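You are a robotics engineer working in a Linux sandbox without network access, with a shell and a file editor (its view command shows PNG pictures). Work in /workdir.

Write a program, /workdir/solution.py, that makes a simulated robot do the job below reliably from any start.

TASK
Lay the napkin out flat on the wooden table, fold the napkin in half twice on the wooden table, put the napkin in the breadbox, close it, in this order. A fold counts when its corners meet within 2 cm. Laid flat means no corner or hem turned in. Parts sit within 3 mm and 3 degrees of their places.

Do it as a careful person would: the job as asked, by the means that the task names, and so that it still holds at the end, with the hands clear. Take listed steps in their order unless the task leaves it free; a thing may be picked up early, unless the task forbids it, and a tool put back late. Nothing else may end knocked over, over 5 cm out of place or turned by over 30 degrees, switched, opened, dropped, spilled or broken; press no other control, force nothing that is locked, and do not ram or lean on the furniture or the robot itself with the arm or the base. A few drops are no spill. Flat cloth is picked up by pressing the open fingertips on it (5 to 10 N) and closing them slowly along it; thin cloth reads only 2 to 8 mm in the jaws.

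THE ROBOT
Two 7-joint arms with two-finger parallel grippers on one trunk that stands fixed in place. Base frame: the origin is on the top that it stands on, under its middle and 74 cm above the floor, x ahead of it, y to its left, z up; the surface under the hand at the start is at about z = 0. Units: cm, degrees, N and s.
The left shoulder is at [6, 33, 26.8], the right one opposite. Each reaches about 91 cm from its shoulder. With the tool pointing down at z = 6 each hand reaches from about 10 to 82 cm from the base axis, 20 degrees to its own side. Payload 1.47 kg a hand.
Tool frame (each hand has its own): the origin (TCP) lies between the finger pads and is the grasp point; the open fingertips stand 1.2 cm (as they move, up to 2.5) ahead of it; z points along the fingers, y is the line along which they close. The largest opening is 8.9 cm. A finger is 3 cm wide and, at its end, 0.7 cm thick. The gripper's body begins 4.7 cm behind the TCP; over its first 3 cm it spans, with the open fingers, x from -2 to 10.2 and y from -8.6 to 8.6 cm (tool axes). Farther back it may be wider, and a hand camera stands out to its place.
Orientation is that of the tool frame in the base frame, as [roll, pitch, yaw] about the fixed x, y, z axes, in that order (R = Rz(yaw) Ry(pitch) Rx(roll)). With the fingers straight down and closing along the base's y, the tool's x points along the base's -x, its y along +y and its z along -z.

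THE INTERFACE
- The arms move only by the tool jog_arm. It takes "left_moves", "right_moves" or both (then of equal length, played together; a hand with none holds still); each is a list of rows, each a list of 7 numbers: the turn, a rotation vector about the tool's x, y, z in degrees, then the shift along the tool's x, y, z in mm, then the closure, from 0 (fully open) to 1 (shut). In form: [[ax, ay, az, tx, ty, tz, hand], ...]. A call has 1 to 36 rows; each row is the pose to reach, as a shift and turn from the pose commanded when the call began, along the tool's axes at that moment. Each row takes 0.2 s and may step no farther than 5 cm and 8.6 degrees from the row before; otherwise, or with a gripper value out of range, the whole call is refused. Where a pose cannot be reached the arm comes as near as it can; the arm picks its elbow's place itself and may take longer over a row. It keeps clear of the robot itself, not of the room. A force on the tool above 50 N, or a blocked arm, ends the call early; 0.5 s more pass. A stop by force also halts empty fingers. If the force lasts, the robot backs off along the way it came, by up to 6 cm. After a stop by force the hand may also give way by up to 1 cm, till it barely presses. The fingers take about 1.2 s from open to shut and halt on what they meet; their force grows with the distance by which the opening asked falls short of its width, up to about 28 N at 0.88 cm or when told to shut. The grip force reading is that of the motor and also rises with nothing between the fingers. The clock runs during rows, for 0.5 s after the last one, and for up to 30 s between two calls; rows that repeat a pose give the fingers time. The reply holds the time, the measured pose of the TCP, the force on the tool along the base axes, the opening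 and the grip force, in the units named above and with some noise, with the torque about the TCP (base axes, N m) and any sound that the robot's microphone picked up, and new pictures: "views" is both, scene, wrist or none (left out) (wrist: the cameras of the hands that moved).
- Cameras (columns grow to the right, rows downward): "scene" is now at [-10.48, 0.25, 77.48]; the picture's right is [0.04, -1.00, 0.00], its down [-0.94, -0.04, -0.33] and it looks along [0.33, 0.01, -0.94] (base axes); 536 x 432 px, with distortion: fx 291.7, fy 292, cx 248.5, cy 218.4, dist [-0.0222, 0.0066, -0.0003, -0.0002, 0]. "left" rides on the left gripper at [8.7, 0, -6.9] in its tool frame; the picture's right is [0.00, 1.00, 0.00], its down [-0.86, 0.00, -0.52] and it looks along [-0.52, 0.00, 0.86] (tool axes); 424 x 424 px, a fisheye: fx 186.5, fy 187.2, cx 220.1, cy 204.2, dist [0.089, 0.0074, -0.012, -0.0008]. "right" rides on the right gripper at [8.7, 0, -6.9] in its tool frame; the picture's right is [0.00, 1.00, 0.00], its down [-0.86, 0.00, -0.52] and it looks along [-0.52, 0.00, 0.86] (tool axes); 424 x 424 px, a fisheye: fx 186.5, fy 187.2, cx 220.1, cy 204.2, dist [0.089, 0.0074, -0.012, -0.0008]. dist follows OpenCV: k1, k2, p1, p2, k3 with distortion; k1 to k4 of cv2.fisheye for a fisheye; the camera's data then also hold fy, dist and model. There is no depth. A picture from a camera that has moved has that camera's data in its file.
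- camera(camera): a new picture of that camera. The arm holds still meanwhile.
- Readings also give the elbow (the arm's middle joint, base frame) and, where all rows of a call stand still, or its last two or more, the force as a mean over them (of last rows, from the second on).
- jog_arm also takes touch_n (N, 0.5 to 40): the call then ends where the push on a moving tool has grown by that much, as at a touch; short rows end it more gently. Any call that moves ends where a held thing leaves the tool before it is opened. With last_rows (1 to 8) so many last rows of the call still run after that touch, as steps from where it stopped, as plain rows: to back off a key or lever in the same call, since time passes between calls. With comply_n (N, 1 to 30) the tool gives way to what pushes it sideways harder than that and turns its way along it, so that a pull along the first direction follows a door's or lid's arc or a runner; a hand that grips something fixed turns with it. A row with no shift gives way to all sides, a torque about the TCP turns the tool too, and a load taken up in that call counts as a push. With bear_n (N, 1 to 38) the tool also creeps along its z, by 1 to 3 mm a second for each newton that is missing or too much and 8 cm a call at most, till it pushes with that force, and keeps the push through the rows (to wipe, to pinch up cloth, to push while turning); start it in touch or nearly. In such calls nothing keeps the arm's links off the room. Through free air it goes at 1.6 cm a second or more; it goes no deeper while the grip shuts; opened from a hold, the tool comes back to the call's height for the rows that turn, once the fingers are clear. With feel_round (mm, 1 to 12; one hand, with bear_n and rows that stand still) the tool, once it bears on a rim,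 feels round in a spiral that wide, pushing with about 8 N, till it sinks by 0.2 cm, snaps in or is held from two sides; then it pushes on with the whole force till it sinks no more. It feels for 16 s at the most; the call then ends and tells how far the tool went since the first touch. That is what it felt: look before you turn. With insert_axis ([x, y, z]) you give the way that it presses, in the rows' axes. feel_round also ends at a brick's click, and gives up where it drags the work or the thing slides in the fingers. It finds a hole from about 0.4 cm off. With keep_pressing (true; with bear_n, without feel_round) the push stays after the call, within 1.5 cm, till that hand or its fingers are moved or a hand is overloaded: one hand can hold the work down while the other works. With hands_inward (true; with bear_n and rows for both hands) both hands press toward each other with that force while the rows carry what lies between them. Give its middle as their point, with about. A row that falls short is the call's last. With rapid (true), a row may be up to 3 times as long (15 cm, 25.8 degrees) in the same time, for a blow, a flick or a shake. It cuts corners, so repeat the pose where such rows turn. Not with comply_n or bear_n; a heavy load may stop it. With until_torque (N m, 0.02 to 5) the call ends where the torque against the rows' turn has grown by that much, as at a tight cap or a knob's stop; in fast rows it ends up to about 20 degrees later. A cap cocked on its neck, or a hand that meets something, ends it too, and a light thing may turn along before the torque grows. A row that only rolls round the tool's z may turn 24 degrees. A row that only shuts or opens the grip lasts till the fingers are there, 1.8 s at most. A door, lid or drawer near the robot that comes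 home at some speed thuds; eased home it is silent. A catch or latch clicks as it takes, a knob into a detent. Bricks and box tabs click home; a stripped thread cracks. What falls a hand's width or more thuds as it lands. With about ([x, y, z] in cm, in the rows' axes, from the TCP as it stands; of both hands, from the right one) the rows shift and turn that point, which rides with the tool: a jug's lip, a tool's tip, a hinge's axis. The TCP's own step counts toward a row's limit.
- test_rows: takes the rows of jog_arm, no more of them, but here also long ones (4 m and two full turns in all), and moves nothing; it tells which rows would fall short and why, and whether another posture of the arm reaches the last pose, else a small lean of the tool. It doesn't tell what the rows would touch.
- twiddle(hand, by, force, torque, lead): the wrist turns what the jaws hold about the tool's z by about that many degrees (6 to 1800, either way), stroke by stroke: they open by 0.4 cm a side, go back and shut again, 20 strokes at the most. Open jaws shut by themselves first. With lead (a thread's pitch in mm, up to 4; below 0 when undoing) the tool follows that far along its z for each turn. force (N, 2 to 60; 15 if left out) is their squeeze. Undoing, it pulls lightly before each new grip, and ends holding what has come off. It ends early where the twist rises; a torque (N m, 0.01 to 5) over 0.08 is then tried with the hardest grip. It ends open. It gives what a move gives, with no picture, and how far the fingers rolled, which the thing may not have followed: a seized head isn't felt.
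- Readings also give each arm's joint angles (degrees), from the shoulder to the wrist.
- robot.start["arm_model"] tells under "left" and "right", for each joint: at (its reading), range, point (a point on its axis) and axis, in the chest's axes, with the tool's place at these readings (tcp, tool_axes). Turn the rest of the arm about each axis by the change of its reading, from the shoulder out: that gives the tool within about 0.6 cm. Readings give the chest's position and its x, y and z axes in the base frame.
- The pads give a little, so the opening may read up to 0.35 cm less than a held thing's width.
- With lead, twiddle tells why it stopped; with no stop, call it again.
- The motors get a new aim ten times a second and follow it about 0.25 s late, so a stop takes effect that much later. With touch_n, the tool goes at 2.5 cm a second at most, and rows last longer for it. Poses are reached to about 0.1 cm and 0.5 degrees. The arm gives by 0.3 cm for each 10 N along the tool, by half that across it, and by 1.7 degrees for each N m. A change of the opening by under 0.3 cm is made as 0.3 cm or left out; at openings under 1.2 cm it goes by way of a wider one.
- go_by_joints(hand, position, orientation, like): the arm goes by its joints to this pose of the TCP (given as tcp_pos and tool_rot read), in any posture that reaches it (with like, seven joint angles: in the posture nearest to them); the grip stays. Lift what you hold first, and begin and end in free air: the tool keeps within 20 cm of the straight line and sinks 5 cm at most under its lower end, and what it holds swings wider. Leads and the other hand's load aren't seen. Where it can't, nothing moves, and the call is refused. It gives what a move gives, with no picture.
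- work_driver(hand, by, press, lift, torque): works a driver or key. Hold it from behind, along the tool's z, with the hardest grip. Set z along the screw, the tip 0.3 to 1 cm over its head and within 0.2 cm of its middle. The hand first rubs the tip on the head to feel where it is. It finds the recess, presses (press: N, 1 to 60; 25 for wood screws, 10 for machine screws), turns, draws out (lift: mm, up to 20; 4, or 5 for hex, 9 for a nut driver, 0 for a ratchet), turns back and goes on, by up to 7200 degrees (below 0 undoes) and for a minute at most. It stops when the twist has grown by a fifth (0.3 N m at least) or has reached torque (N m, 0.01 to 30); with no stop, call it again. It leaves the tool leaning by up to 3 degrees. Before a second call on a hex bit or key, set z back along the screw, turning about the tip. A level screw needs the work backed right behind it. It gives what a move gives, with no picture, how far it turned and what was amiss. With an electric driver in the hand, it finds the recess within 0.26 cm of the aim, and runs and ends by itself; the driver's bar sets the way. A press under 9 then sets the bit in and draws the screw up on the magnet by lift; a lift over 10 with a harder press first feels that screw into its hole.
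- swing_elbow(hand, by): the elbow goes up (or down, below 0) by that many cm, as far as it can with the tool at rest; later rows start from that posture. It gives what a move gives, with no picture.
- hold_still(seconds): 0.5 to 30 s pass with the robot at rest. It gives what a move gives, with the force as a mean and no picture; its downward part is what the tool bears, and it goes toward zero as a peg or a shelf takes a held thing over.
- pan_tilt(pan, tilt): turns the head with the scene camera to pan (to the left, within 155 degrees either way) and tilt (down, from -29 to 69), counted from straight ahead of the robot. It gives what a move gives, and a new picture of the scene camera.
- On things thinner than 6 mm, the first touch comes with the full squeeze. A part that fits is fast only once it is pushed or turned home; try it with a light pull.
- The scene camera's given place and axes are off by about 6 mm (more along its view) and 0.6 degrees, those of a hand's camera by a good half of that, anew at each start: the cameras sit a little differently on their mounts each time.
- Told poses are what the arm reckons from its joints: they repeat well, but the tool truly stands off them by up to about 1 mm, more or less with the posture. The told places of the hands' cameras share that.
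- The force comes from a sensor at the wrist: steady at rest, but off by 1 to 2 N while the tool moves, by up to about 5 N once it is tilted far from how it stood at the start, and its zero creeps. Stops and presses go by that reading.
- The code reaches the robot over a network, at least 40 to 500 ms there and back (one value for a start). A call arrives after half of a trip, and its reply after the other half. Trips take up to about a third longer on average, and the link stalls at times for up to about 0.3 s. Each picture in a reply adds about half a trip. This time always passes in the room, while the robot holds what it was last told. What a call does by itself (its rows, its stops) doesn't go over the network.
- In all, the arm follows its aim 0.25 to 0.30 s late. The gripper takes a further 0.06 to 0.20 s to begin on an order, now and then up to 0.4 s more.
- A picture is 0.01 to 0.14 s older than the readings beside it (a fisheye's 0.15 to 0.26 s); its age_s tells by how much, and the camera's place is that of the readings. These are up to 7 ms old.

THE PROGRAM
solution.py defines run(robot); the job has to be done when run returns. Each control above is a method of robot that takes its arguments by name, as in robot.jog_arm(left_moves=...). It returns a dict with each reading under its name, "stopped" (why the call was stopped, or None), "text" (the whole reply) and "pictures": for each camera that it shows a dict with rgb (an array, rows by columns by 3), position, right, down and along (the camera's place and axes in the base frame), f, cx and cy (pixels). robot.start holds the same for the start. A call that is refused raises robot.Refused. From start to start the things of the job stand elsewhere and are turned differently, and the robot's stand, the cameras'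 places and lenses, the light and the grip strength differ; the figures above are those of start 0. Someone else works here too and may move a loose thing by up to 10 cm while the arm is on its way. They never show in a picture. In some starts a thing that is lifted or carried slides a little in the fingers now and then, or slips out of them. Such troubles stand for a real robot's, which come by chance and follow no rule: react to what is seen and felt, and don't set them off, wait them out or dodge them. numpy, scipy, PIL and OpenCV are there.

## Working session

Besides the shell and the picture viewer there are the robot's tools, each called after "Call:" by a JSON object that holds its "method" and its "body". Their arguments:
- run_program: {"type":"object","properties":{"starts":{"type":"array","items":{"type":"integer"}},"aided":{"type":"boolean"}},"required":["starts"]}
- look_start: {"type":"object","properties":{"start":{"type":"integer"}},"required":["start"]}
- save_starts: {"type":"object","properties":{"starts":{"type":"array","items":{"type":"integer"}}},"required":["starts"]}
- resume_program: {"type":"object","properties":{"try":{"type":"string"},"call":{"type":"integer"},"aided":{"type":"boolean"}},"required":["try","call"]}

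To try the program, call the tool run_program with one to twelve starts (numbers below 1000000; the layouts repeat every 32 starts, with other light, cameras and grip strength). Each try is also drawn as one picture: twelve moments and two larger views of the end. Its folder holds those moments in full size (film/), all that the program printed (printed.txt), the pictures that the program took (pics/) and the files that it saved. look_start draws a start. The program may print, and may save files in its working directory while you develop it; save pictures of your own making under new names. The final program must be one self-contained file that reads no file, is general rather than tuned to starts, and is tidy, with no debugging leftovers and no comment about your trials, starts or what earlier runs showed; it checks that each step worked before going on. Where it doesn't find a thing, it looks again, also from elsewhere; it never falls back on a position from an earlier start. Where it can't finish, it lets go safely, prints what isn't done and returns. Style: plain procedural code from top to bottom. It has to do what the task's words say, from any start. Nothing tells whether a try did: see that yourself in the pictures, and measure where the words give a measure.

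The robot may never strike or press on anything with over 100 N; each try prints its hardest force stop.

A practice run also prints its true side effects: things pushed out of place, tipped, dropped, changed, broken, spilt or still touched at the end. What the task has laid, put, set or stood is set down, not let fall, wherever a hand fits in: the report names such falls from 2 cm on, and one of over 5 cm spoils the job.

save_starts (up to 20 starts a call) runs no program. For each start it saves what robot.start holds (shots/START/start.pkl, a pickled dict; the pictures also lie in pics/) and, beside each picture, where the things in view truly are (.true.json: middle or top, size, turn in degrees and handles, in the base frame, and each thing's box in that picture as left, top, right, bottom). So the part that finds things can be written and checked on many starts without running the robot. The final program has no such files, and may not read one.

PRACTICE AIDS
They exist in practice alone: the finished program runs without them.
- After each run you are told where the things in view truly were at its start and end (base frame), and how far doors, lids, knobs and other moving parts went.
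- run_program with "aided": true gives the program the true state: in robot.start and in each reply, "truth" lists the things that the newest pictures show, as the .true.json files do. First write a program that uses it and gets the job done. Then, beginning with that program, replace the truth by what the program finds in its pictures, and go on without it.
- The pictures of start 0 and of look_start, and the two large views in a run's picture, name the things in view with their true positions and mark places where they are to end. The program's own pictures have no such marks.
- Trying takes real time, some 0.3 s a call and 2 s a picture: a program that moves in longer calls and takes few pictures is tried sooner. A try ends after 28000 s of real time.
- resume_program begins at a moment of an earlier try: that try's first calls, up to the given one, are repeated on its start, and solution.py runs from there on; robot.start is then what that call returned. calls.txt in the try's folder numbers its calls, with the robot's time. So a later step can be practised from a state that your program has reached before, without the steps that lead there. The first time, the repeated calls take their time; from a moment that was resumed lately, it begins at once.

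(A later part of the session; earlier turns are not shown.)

View /tmp/a.png

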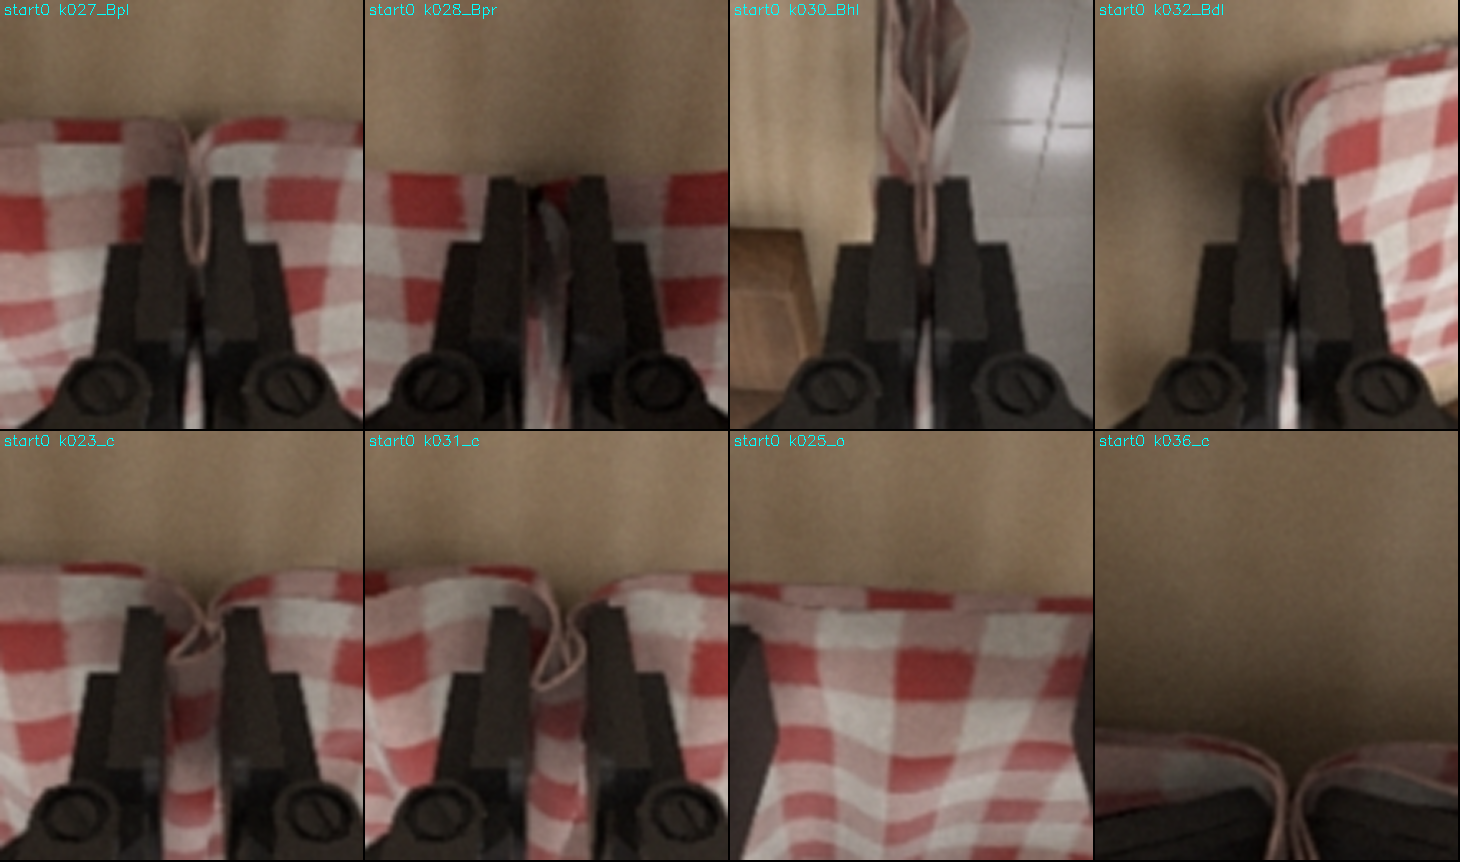

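```bash
cd /workdir/dev; wc -l base.py vis.py vbox.py main.py; cat base.py
```

```text
  213 base.py
  163 vis.py
  139 vbox.py
  720 main.py
 1235 total
import time
import numpy as np
import cv2
from scipy.spatial.transform import Rotation as Rot

S = {}
np.set_printoptions(suppress=True, linewidth=200)


def log(*a):
    with open("log.txt", "a") as f:
        print(*a, file=f)

HANDS = ("left", "right")
BASE = {"left": np.array([6.0, 33.0]), "right": np.array([6.0, -33.0])}


def unit(deg):
    return np.array([np.cos(np.radians(deg)), np.sin(np.radians(deg))])


def angle(v):
    return float(np.degrees(np.arctan2(v[1], v[0])))


def wrap(a, period=360.0):
    return (a + period / 2) % period - period / 2


def rotation(pose):
    """pose = [x, y, z, cam, tx, ty]: cam is the bearing of the hand's camera from the fingers, (tx, ty) the lean of the hand's top in degrees."""
    lean = Rot.from_rotvec([-pose[5], pose[4], 0.0], degrees=True)
    return (lean * Rot.from_euler("z", pose[3], degrees=True)).as_matrix() @ np.diag([1.0, -1.0, -1.0])


def P(xy, z, cam, lean=(0.0, 0.0)):
    return np.array([xy[0], xy[1], z, cam, lean[0], lean[1]], float)


def twist(h, xy, cam):
    return wrap(cam - angle(np.asarray(xy[:2]) - BASE[h]))


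def note(r):
    S["n"] = S.get("n", -1) + 1
    if "time_s" in r:
        S["last"] = r
    for h in HANDS:
        if h + "_tcp_pos" in r:
            p = np.array(r[h + "_tcp_pos"], float)
            R = Rot.from_euler("xyz", r[h + "_tool_rot"], degrees=True).as_matrix()
            up = -R[:, 2]
            lean = up[:2] / (np.linalg.norm(up[:2]) + 1e-9) * np.degrees(np.arccos(np.clip(up[2], -1, 1)))
            cam = angle(Rot.from_rotvec([lean[1], -lean[0], 0.0], degrees=True).apply(R[:, 0]))
            tw = twist(h, p, cam)
            roll = r[h + "_joint angles"][6] * (1 if h == "left" else -1)
            S[h] = P(p, p[2], angle(p[:2] - BASE[h]) + roll + wrap(tw - roll), lean)
    if "truth" in r:
        tr = r["truth"]
        for t in (tr["things"] if isinstance(tr, dict) else tr):
            S.setdefault("truth", {})[t["name"]] = t
    return r


def begin(robot):
    S["robot"] = robot
    note(robot.start)
    S["grip"] = {h: float(np.clip(1 - robot.start[h + "_grip_width"] / 8.9, 0, 1)) if robot.start[h + "_grip_force"] < 10 else 1.0 for h in HANDS}


def rows_for(h, poses, grips):
    p0, R0 = S[h][:3], rotation(S[h])
    return [[*map(float, Rot.from_matrix(R0.T @ rotation(q)).as_rotvec(degrees=True)), *map(float, R0.T @ (q[:3] - p0) * 10), float(g)] for q, g in zip(poses, grips)]


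def play(paths, grips=None, views="none", **kw):
    n = len(next(iter(paths.values())))
    grips = grips or {}
    for i in range(0, n, 36):
        args = {}
        for h, poses in paths.items():
            g = np.broadcast_to(grips.get(h, S["grip"][h]), n)[i:i + 36]
            args[h + "_moves"] = rows_for(h, poses[i:i + 36], g)
            S["grip"][h] = float(g[-1])
        r = note(S["robot"].jog_arm(**args, views=views if i + 36 >= n else "none", **kw))
        if r["stopped"]:
            if "touch_n" not in kw:
                log("   STOPPED:", r["stopped"], *((h, S[h].round(0), r[h + "_elbow"], r[h + "_joint angles"]) for h in paths))
            break
    for h in paths:
        e = np.linalg.norm(S[h][:3] - paths[h][-1][:3])
        if e > 0.6 and not r["stopped"] and "bear_n" not in kw:
            log("   SHORT", h, e, paths[h][-1].round(1), S[h].round(1), [l for l in r["text"].split("\n") if not l.startswith(("left_", "right_", "chest", "head", "time"))])
    return r


def between(h, a, b, t, curved):
    q = a + (b - a) * t
    if curved:
        u, v = a[:2] - BASE[h], b[:2] - BASE[h]
        q[:2] = BASE[h] + unit(angle(u) * (1 - t) + angle(v) * t) * (np.linalg.norm(u) * (1 - t) + np.linalg.norm(v) * t)
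    return q


def off_the_wall(h, q):
    """Leans the hand away from its base where the elbow would else swing back to the wall behind the table."""
    out = q[:2] - BASE[h]
    more = np.arange(0.0, 40.0)
    c, s = unit(-q[4:] @ unit(angle(out)) - more)
    wr, wz = np.linalg.norm(out) - 24.7 * s - 7.6 * c, q[2] + 24.7 * c - 7.6 * s - 26.8
    d = np.clip(np.hypot(wr, wz), 14, 64.5)
    elbow = 29.8 * np.sin(np.arctan2(wr, wz) - np.arccos((29.8**2 + d * d - 35.1**2) / (2 * 29.8 * d)))
    behind = elbow * max(0.1, unit(max(0, abs(angle(out)) - 25))[0])
    return q + np.r_[0, 0, 0, 0, unit(angle(out)) * np.interp(S.get("edge", 60) - 75, np.maximum.accumulate(behind), more)]


def route(goals, step=4.0, turn=7.5, curved=False):
    """Rows through each hand's poses, played together, none longer than step or turning more than turn."""
    goals = {h: (g if isinstance(g, list) else [g]) for h, g in goals.items()}
    paths = {h: [S[h]] for h in goals}
    for k in range(max(len(g) for g in goals.values())):
        fine = {}
        for h, g in goals.items():
            q = g[min(k, len(g) - 1)].copy()
            q[3] = angle(q[:2] - BASE[h]) + twist(h, q, q[3])
            fine[h] = np.array([paths[h][-1]] + [off_the_wall(h, between(h, paths[h][-1], q, t, curved)) for t in np.arange(1, 21) / 20])
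        steps = np.diff(list(fine.values()), axis=1)
        cost = np.maximum(np.linalg.norm(steps[..., :3], axis=2) / step, np.linalg.norm(steps[..., 3:], axis=2) / turn).max(0)
        cost = np.r_[0, np.cumsum(cost + 1e-6)]
        for h in goals:
            paths[h] += [np.array([np.interp(c, cost, col) for col in fine[h].T]) for c in np.linspace(0, cost[-1], int(cost[-1]) + 2)[1:]]
    return {h: p[1:] for h, p in paths.items()}


def move(goals, step=4.0, turn=7.5, curved=False, **kw):
    return play(route(goals, step, turn, curved), **kw)


def shifted(h, dx=0.0, dy=0.0, dz=0.0):
    return S[h] + [dx, dy, dz, 0, 0, 0]


def closure(width):
    return float(np.clip(1 - width / 8.9, 0, 1))


def show(tag, *hands):
    r = S["last"]
    log(f"[{tag}] call={S['n']} t={r.get('time_s')} real={time.time() - S.setdefault('t0', time.time()):.0f}")
    for h in hands:
        log("    ", h, S[h].round(1), *(f"{k}={r.get(h + '_' + k)}" for k in ("force", "moment", "grip_width", "elbow")))


def nap():
    t = S.get("truth", {}).get("napkin")
    if t:
        k = np.array(t["own_corners"])
        d = np.linalg.norm(k[:, None] - k, axis=2)[np.triu_indices(4, 1)]
        log("     napkin", t["own_corners"], t["lies_open"], t["top_z"], "apart", np.sort(d).round(1))
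    return t


def lid_truth():
    for name in ("breadbox", "breadbox lid"):
        t = S.get("truth", {}).get(name)
        if t:
            log("     true", name, t.get("centre"), t.get("yaw"), t.get("tilt"), t.get("foot_top_z"))


def snap(cam, tag="pic"):
    pic = note(S["robot"].camera(camera=cam))["pictures"][cam]
    keep(pic, tag)
    return pic


def keep(pic, tag):
    import pickle
    pickle.dump({"pic": pic, "truth": S.get("truth"), "hands": {h: S[h] for h in HANDS}, "S": {k: S[k] for k in ("mount", "box", "lid", "edge") if k in S}}, open(f"k{S['n']:03d}_{tag}.pkl", "wb"))


def air(h, xy, z, cam):
    """A pose that leans toward the arm's base as far as its reach needs."""
    out = np.asarray(xy[:2], float) - BASE[h]
    r = np.linalg.norm(out)
    for t in range(0, 85):
        c, s = unit(t)
        if np.hypot(r - 24.7 * s - 7.6 * c, z + 24.7 * c - 7.6 * s - 26.8) < 61:
            break
    return P(xy, z, cam, -out / r * t)


def posture(h, pose):
    """Joint angles near the pose with the elbow straight up."""
    out = pose[:2] - BASE[h]
    r = np.linalg.norm(out)
    t = -pose[4:] @ out / r
    c, s = unit(t)
    wr, wz = r - 24.7 * s - 7.6 * c, pose[2] + 24.7 * c - 7.6 * s - 26.8
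    d = np.clip(np.hypot(wr, wz), 14, 64.5)
    j4 = 202.9 - np.degrees(np.arccos((29.8**2 + 35.1**2 - d * d) / (2 * 29.8 * 35.1)))
    j2 = np.degrees(np.arctan2(wr, wz) - np.arccos((29.8**2 + d * d - 35.1**2) / (2 * 29.8 * d))) - 10.2
    side = -1 if h == "left" else 1
    return [float(a) for a in (side * angle(out), j2, 0, j4, 0, 180 - j4 - j2 + t, -side * twist(h, pose, pose[3]))]


def swing(h, pose):
    try:
        r = note(S["robot"].go_by_joints(hand=h, position=[float(a) for a in pose[:3]], orientation=[float(a) for a in Rot.from_matrix(rotation(pose)).as_euler("xyz", degrees=True)], like=posture(h, pose)))
        if r["stopped"]:
            log("   swing stopped", r["stopped"])
    except S["robot"].Refused as e:
        log("   swing refused", h, pose.round(1), e)
        move({h: pose})
```

```bash
cd /workdir/dev; cat vis.py vbox.py
```

```text
RES = 0.2
X0, X1, Y0, Y1 = -24.0, 72.0, -50.0, 100.0
GX, GY = np.meshgrid(np.arange(X1, X0, -RES), np.arange(Y1, Y0, -RES), indexing="ij")


def project(pic, pts):
    d = np.asarray(pts, float) - pic["position"]
    x, y, z = d @ pic["right"], d @ pic["down"], d @ pic["along"]
    k = pic["dist"]
    if pic["model"] == "fisheye":
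        r = np.hypot(x, y) + 1e-9
        th = np.arctan2(r, z)
        s = th * (1 + k[0] * th**2 + k[1] * th**4 + k[2] * th**6 + k[3] * th**8) / r
        a, b, ok = x * s, y * s, th < 1.06
    else:
        zz = np.maximum(z, 1e-3)
        x, y = x / zz, y / zz
        r2 = np.minimum(x * x + y * y, 4.0)
        s = 1 + k[0] * r2 + k[1] * r2**2 + k[4] * r2**3
        a = x * s + 2 * k[2] * x * y + k[3] * (r2 + 2 * x * x)
        b = y * s + k[2] * (r2 + 2 * y * y) + 2 * k[3] * x * y
        ok = z > 1
    u, v = pic["f"] * a + pic["cx"], pic["fy"] * b + pic["cy"]
    h, w = pic["rgb"].shape[:2]
    return u, v, ok & (u > 1) & (u < w - 2) & (v > 1) & (v < h - 2)


def to_xy(cols_rows):
    p = np.asarray(cols_rows, float)
    return np.stack([X1 - p[..., 1] * RES, Y1 - p[..., 0] * RES], -1)


def to_px(xy):
    p = np.asarray(xy, float)
    return np.stack([(Y1 - p[..., 1]) / RES, (X1 - p[..., 0]) / RES], -1)


def sample(img, xy):
    p = to_px(xy).astype(np.float32)
    q = p.reshape(-1, 1, 2) if p.ndim != 3 else p
    return cv2.remap(img.astype(np.float32), q[..., 0], q[..., 1], cv2.INTER_LINEAR).reshape(p.shape[:-1])


def disc(cm):
    n = 2 * int(round(cm / RES)) + 1
    return cv2.getStructuringElement(cv2.MORPH_ELLIPSE, (n, n))


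def own_hand(pic):
    """Pixels of a hand camera that show its own fingers or housing."""
    g = cv2.GaussianBlur(pic["rgb"].max(2).astype(np.float32), (0, 0), 0.8)
    hide = np.zeros(g.shape, np.uint8)
    if pic["model"] == "fisheye":
        hide[215:] = g[215:] < 0.36 * np.percentile(g[40:300, 100:330], 70)
        hide = cv2.dilate(cv2.morphologyEx(hide, cv2.MORPH_OPEN, np.ones((5, 5), np.uint8)), np.ones((5, 5), np.uint8))
        hide[322:] = 1
    return hide


def top_view(pic, z=0.15):
    u, v, ok = project(pic, np.stack([GX, GY, np.full_like(GX, z)], -1))
    u, v = u.astype(np.float32), v.astype(np.float32)
    ok &= cv2.remap(own_hand(pic), u, v, cv2.INTER_NEAREST) == 0
    src = pic["rgb"].astype(np.float32)
    rgb = cv2.GaussianBlur(cv2.remap(cv2.GaussianBlur(src, (0, 0), 0.5), u, v, cv2.INTER_LINEAR), (0, 0), 0.7)
    log = np.log(rgb + 2)
    red, yellow = log[..., 0] - log[..., 1], log[..., 1] - log[..., 2]
    on = ok & (GX > -10) & (GX < 52) & (GY > -45) & (GY < 80)
    bright = on & (log[..., 1] > np.percentile(log[..., 1][on], 30))
    wood = bright & (yellow > np.percentile(yellow[bright], 80) - 0.1)
    wood &= red < np.percentile(red[wood], 30) + 0.06
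    return {"rgb": rgb, "ok": ok, "red": red - np.median(red[wood]), "yellow": yellow - np.median(yellow[wood]), "light": log[..., 1] - np.median(log[..., 1][wood]), "eye": np.array(pic["position"])}


def cloth_mask(view):
    checks = (view["ok"] & (view["red"] > 0.36) & (view["yellow"] < -0.1 + 0.15 * view["red"])).astype(np.uint8)
    checks = cv2.morphologyEx(checks, cv2.MORPH_OPEN, np.ones((2, 2), np.uint8))
    if checks.sum() < 30:
        return np.zeros_like(checks)
    near = cv2.dilate(checks, disc(3.0)) > 0
    inner = (cv2.dilate(checks, disc(1.0)) > 0) & (cv2.erode(near.astype(np.uint8), disc(3.0)) > 0) | (checks > 0)
    cloth = np.median(view["yellow"][inner])
    wood = (view["ok"] & ~near & (view["yellow"] > cloth + 0.06) & (view["red"] < 0.09)).astype(np.float32)
    level = (cloth + (cv2.GaussianBlur(view["yellow"] * wood, (0, 0), 12)) / (cv2.GaussianBlur(wood, (0, 0), 12) + 1e-3)) / 2
    mask = (view["ok"] & near & ((view["yellow"] < level) & (GX < S.get("edge", X1) - 0.4) | (checks > 0))).astype(np.uint8)
    mask = cv2.morphologyEx(cv2.morphologyEx(mask, cv2.MORPH_CLOSE, disc(0.4)), cv2.MORPH_OPEN, np.ones((3, 3), np.uint8))
    n, labels = cv2.connectedComponents(mask)
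    best = np.argmax(np.bincount(labels[checks > 0], minlength=n)[1:]) + 1
    rim = max(cv2.findContours((labels == best).astype(np.uint8), cv2.RETR_EXTERNAL, cv2.CHAIN_APPROX_NONE)[0], key=len)
    return cv2.drawContours(np.zeros_like(mask), [rim], 0, 1, -1)


def outline(mask):
    """The mask's rim as points 0.2 cm apart, counterclockwise seen from above."""
    rims = cv2.findContours(mask, cv2.RETR_EXTERNAL, cv2.CHAIN_APPROX_NONE)[0]
    if not rims:
        return np.zeros((0, 2))
    p = to_xy(max(rims, key=len)[:, 0])
    if np.sum(p[:, 0] * np.roll(p[:, 1], -1) - p[:, 1] * np.roll(p[:, 0], -1)) < 0:
        p = p[::-1]
    p = (p + np.roll(p, 1, 0) + np.roll(p, -1, 0)) / 3
    p = np.vstack([p, p[:1]])
    s = np.r_[0, np.cumsum(np.linalg.norm(np.diff(p, axis=0), axis=1))]
    t = np.arange(0, s[-1], 0.2)
    return np.stack([np.interp(t, s, p[:, 0]), np.interp(t, s, p[:, 1])], -1)


CHECK = 2.8


def weave(view, mask, centres, spread=1.5):
    """Direction (modulo 90 degrees) and strength of the check pattern round each centre."""
    off = np.stack(np.meshgrid(*[np.arange(-3.2, 3.3, 0.4)] * 2), -1).reshape(-1, 2)
    pts = centres[:, None] + off
    w = sample(cv2.erode(mask, disc(0.2)), pts) * np.exp(-(off**2).sum(1) / (2 * spread**2))
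    val = np.minimum(sample(view["red"], pts), 0.7)
    total = w.sum(1, keepdims=True) + 1e-6
    val = (val - (val * w).sum(1, keepdims=True) / total) * w / total
    turns = np.arange(0, 180, 3.0)
    amp = np.abs(val @ np.exp(2j * np.pi / CHECK * off @ unit(turns)))
    both = np.sqrt(amp[:, :30] * amp[:, 30:]) + (amp[:, :30] + amp[:, 30:]) / 2
    return turns[both.argmax(1)], both.max(1)


def survey(view, mask):
    """The rim with, for each point, its heading, its bend, and whether it runs along the weave as a hem does."""
    o = outline(mask)
    ahead, behind = np.roll(o, -6, 0) - o, o - np.roll(o, 6, 0)
    heading = np.degrees(np.arctan2(*(ahead + behind).T[::-1]))
    ahead, behind = np.roll(o, -12, 0) - np.roll(o, -2, 0), np.roll(o, 2, 0) - np.roll(o, 12, 0)
    bend = wrap(np.degrees(np.arctan2(*ahead.T[::-1]) - np.arctan2(*behind.T[::-1])))
    grain, strength = weave(view, mask, o + 1.3 * unit(heading + 90).T)
    seen = sample(cv2.erode(view["ok"].astype(np.uint8), disc(0.6)), o) > 0.5
    skew = wrap(heading - grain, 90)
    return {"rim": o, "heading": heading, "bend": bend, "skew": skew, "strength": strength, "seen": seen, "hem": seen & (np.abs(skew) < 17) & (strength > 0.06)}


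def hem_from(sv, i, way):
    """Index of the farthest rim point up to which a hem runs from the corner i."""
    n = len(sv["rim"])
    end, misses = i, 0
    for k in range(6, min(190, n // 2)):
        j = (i + way * k) % n
        if sv["hem"][j]:
            end, misses = j, max(0, misses - 1)
        else:
            misses += 1
        if misses > 11 or (k > 12 and abs(sv["bend"][j]) > 50):
            break
    return end


def tips(sv, least=50):
    """Convex points of the rim, each with the two hems that leave it."""
    b, o = sv["bend"], sv["rim"]
    found = []
    for i in np.flatnonzero((b > least) & sv["seen"]):
        if b[i] < np.roll(b, 10 - i)[:21].max():
            continue
        ends = [hem_from(sv, i, way) for way in (1, -1)]
        found.append({"i": i, "at": o[i], "bend": b[i], "ends": ends, "runs": [float(np.linalg.norm(o[j] - o[i])) for j in ends],
                      "out": angle(o[i] - (o[(i + 12) % len(o)] + o[i - 12]) / 2)})
    return found


SIDE, RIM, PLATE, KNOB = 24.0, 5.0, 1.2, 3.0


def brown_mask(view):
    cloth = cv2.dilate(cloth_mask(view), disc(0.4)) > 0
    brown = view["ok"] & ~cloth & (view["red"] > 0.035) & (view["red"] - 0.2 * view["light"] > 0.13) & (view["light"] < -0.1)
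    return brown.astype(np.float32), view["ok"] & ~cloth


def find_square(view, top, near):
    """Best place of a brown square block of this height, as (score, [x, y, yaw]); the view is one of the table's plane."""
    tone = 4 * np.clip(view["red"], 0, 0.3) - 0.5 * np.clip(view["light"], -1.6, 0.3)
    tone[view["yellow"] + view["red"] < -0.2] = 0
    tone[~brown_mask(view)[1]] = np.nan
    eye = view["eye"]
    along = np.linspace(-11, 11, 12)

    def score(centres, yaw):
        total = 0
        for k in range(4):
            n, t = unit(yaw + 90 * k), unit(yaw + 90 * k + 90)
            p = centres[:, None] + n * SIDE / 2 + along[:, None] * t
            z = np.where((eye[:2] - centres) @ n > SIDE / 2, 0, top)[:, None, None]
            p = eye[:2] + (p - eye[:2]) * eye[2] / (eye[2] - z)
            total = total + np.nan_to_num(np.clip(sample(tone, p - 0.7 * n) - sample(tone, p + 0.7 * n), -0.3, 0.6), nan=0.1).mean(1) / 4
        return total

    best = (0.0, np.r_[near[:2], 0.0])
    for reach, step, turns in ((12, 1.0, np.arange(-45, 45, 5.0)), (1, 0.2, np.arange(-4, 4.1, 1))):
        grid = best[1][:2] + np.stack(np.meshgrid(*[np.arange(-reach, reach + 0.01, step)] * 2), -1).reshape(-1, 2)
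        for yaw in best[1][2] + turns:
            s = score(grid, yaw)
            if s.max() > best[0]:
                best = (float(s.max()), np.r_[grid[s.argmax()], wrap(yaw, 90)])
    return best


def find_knob(view, near=None, reach=14):
    """The grey spot with brown wood all round it, as (score, place)."""
    def ring(img, inner, outer):
        kernel = disc(outer).astype(np.float32)
        if inner:
            m = int(round((outer - inner) / RES))
            kernel[m:-m, m:-m] -= disc(inner)
        return cv2.filter2D(img.astype(np.float32), -1, kernel / kernel.sum())
    brown, seen = brown_mask(view)
    grey = np.where(view["ok"], np.clip(-(view["red"] + 0.5 * view["yellow"]) * 5 + 0.2, 0, 1), 0)
    around = ring(brown, 2.6, 6.0) / (ring(view["ok"], 2.6, 6.0) + 0.05)
    score = ring(grey, 0, 1.6) * np.clip((around - 0.45) / 0.3, 0, 1)
    if near is not None:
        score = score * (np.hypot(GX - near[0], GY - near[1]) < reach)
    i = np.unravel_index(score.argmax(), score.shape)
    w = grey * (np.hypot(GX - GX[i], GY - GY[i]) < 2.4) + 1e-12
    return float(score[i]), np.array([(GX * w).sum(), (GY * w).sum()]) / w.sum()


def far_edge(view, y0, y1):
    """Where the table ends between these two y, or None."""
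    cols = (GY[0] > y0) & (GY[0] < y1)
    bare = view["ok"] & (cloth_mask(view) == 0)
    step = 0
    for level in (view["light"], 2 * view["yellow"]):
        level = np.where(bare, level, np.nan)[:, cols]
        step = step + np.nan_to_num(np.minimum(np.abs(np.roll(level, -4, 0) - np.roll(level, 4, 0)), 0.6)).mean(1) * (GX[:, 0] > 40)
    w = np.maximum(step - 0.6 * step.max(), 0) * (np.abs(GX[:, 0] - GX[step.argmax(), 0]) < 2)
    return float(w @ GX[:, 0] / w.sum()) if step.max() > 0.15 else None


def fit_square(pic, centre, yaw, z):
    """Fits a square's top to its edges in the picture: x, y, yaw, height and the slopes along x and y, or None."""
    logs = np.log(cv2.GaussianBlur(pic["rgb"].astype(np.float32), (0, 0), 0.7) + 2)
    tone = 3 * (logs[..., 0] - logs[..., 1]) - logs[..., 1]
    tone[cv2.dilate(own_hand(pic), np.ones((3, 3), np.uint8)) > 0] = np.nan
    eye = np.array(pic["position"])
    fit = np.array([*centre, yaw, z, 0.0, 0.0])
    for reach in (2.4, 1.2, 0.8, 0.8):
        d = np.linspace(-reach, reach, 49)
        rows, gaps, sides = [], [], []
        for k in range(4):
            n, t = unit(fit[2] + 90 * k), unit(fit[2] + 90 * k + 90)
            for s in np.linspace(-10.5, 10.5, 22):
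                p = n * (SIDE / 2 + d[:, None, None]) + t * (s + np.linspace(-0.4, 0.4, 5)[:, None])
                u, v, ok = project(pic, np.dstack([p + fit[:2], fit[3] + p @ np.radians(fit[4:])]))
                line = np.where(ok, cv2.remap(tone, u.astype(np.float32), v.astype(np.float32), cv2.INTER_LINEAR), np.nan).mean(1)
                lo, hi = np.flatnonzero(np.r_[True, np.isnan(line[:24])])[-1], 24 + np.flatnonzero(np.r_[np.isnan(line[24:]), True])[0]
                if lo > 19 or hi < 30:
                    continue
                rise = line[lo:hi] - line[hi - 3:hi].mean()
                inside = np.flatnonzero(rise > 0.45)
                if len(inside) < 3 or inside[-1] > len(rise) - 5:
                    continue
                j = inside[-1] + np.argmax(rise[inside[-1]:] < 0.3)
                edge = np.interp(0.3, rise[[j, j - 1]], d[lo:hi][[j, j - 1]])
                p = n * SIDE / 2 + t * s
                lever = n @ (p + fit[:2] - eye[:2]) / (eye[2] - fit[3])
                weight = 1 / (1 + max(lever, 0.5) ** 2)
                rows.append(weight * np.array([*n, -np.radians(s), lever, *(lever * np.radians(p))]))
                gaps.append(weight * edge)
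                sides.append(k)
        if np.sum(np.bincount(sides, minlength=4) >= 5) < 3:
            return None
        rows, gaps, w = np.array(rows), np.array(gaps), np.ones(len(gaps))
        prior = np.diag([0, 0, 0, 0.05, 0.015, 0.015]) * (reach / 0.8) ** 2
        for _ in range(6):
            step = np.linalg.lstsq(np.vstack([rows * w[:, None], prior]), np.r_[gaps * w, prior @ (np.r_[fit[:3], z, 0, 0] - fit)], rcond=None)[0]
            miss = np.abs(gaps - rows @ step)
            w = 1 / np.sqrt(1 + (miss / (2 * np.median(miss) + 0.005)) ** 2)
        fit = fit + step
    return fit if np.median(miss) < 0.05 else None


def mount_error(pic):
    """How far a hand camera truly sits from its told place (right, down, along), from the outlines of its own open fingertips."""
    edges = [((x, 4.44, 1.2), (0, -0.7, 0.7)) for x in np.linspace(-1.1, 1.0, 8)]
    edges += [((1.5, y, 1.2), (0.7, 0, 0.7)) for y in np.linspace(4.65, 4.95, 8)]
    edges += [((1.5, 5.14, z), (0.4, 0.9, 0)) for z in np.linspace(0.2, 0.9, 8)]
    at, out = (np.vstack([a, a * [1, -1, 1]]) for a in np.array(edges).transpose(1, 0, 2))
    tool = np.array([[0, 1, 0], [-0.856, 0, -0.517], [-0.517, 0, 0.856]])
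    lens = {**pic, "position": np.zeros(3), "right": np.eye(3)[0], "down": np.eye(3)[1], "along": np.eye(3)[2]}
    grey = np.minimum(pic["rgb"].max(2), np.percentile(pic["rgb"].max(2)[230:270, 180:260], 30)).astype(np.float32)
    best = np.zeros(3)
    for reach, gap, blur in ((1.4, 0.2, 1.5), (0.3, 0.1, 1.0), (0.08, 0.1, 1.0)):
        img = cv2.GaussianBlur(grey, (0, 0), blur)
        grid = best + np.stack(np.meshgrid(*[np.linspace(-reach, reach, 15)] * 3), -1).reshape(-1, 3)
        score = 0
        for side in (1, -1):
            u, v, _ = project(lens, (at + side * gap * out - [8.7, 0, -6.9]) @ tool.T - grid[:, None])
            score = score + side * cv2.remap(img, u.astype(np.float32), v.astype(np.float32), cv2.INTER_LINEAR).mean(1)
        best = grid[score.argmax()]
    return best - MOUNT_BIAS, score.max() / grey.max()


MOUNT_BIAS = np.array([0.02, -0.19, 0.42])


def corrected(pic, error):
    return {**pic, "position": np.array(pic["position"]) + error @ np.array([pic["right"], pic["down"], pic["along"]])}
```

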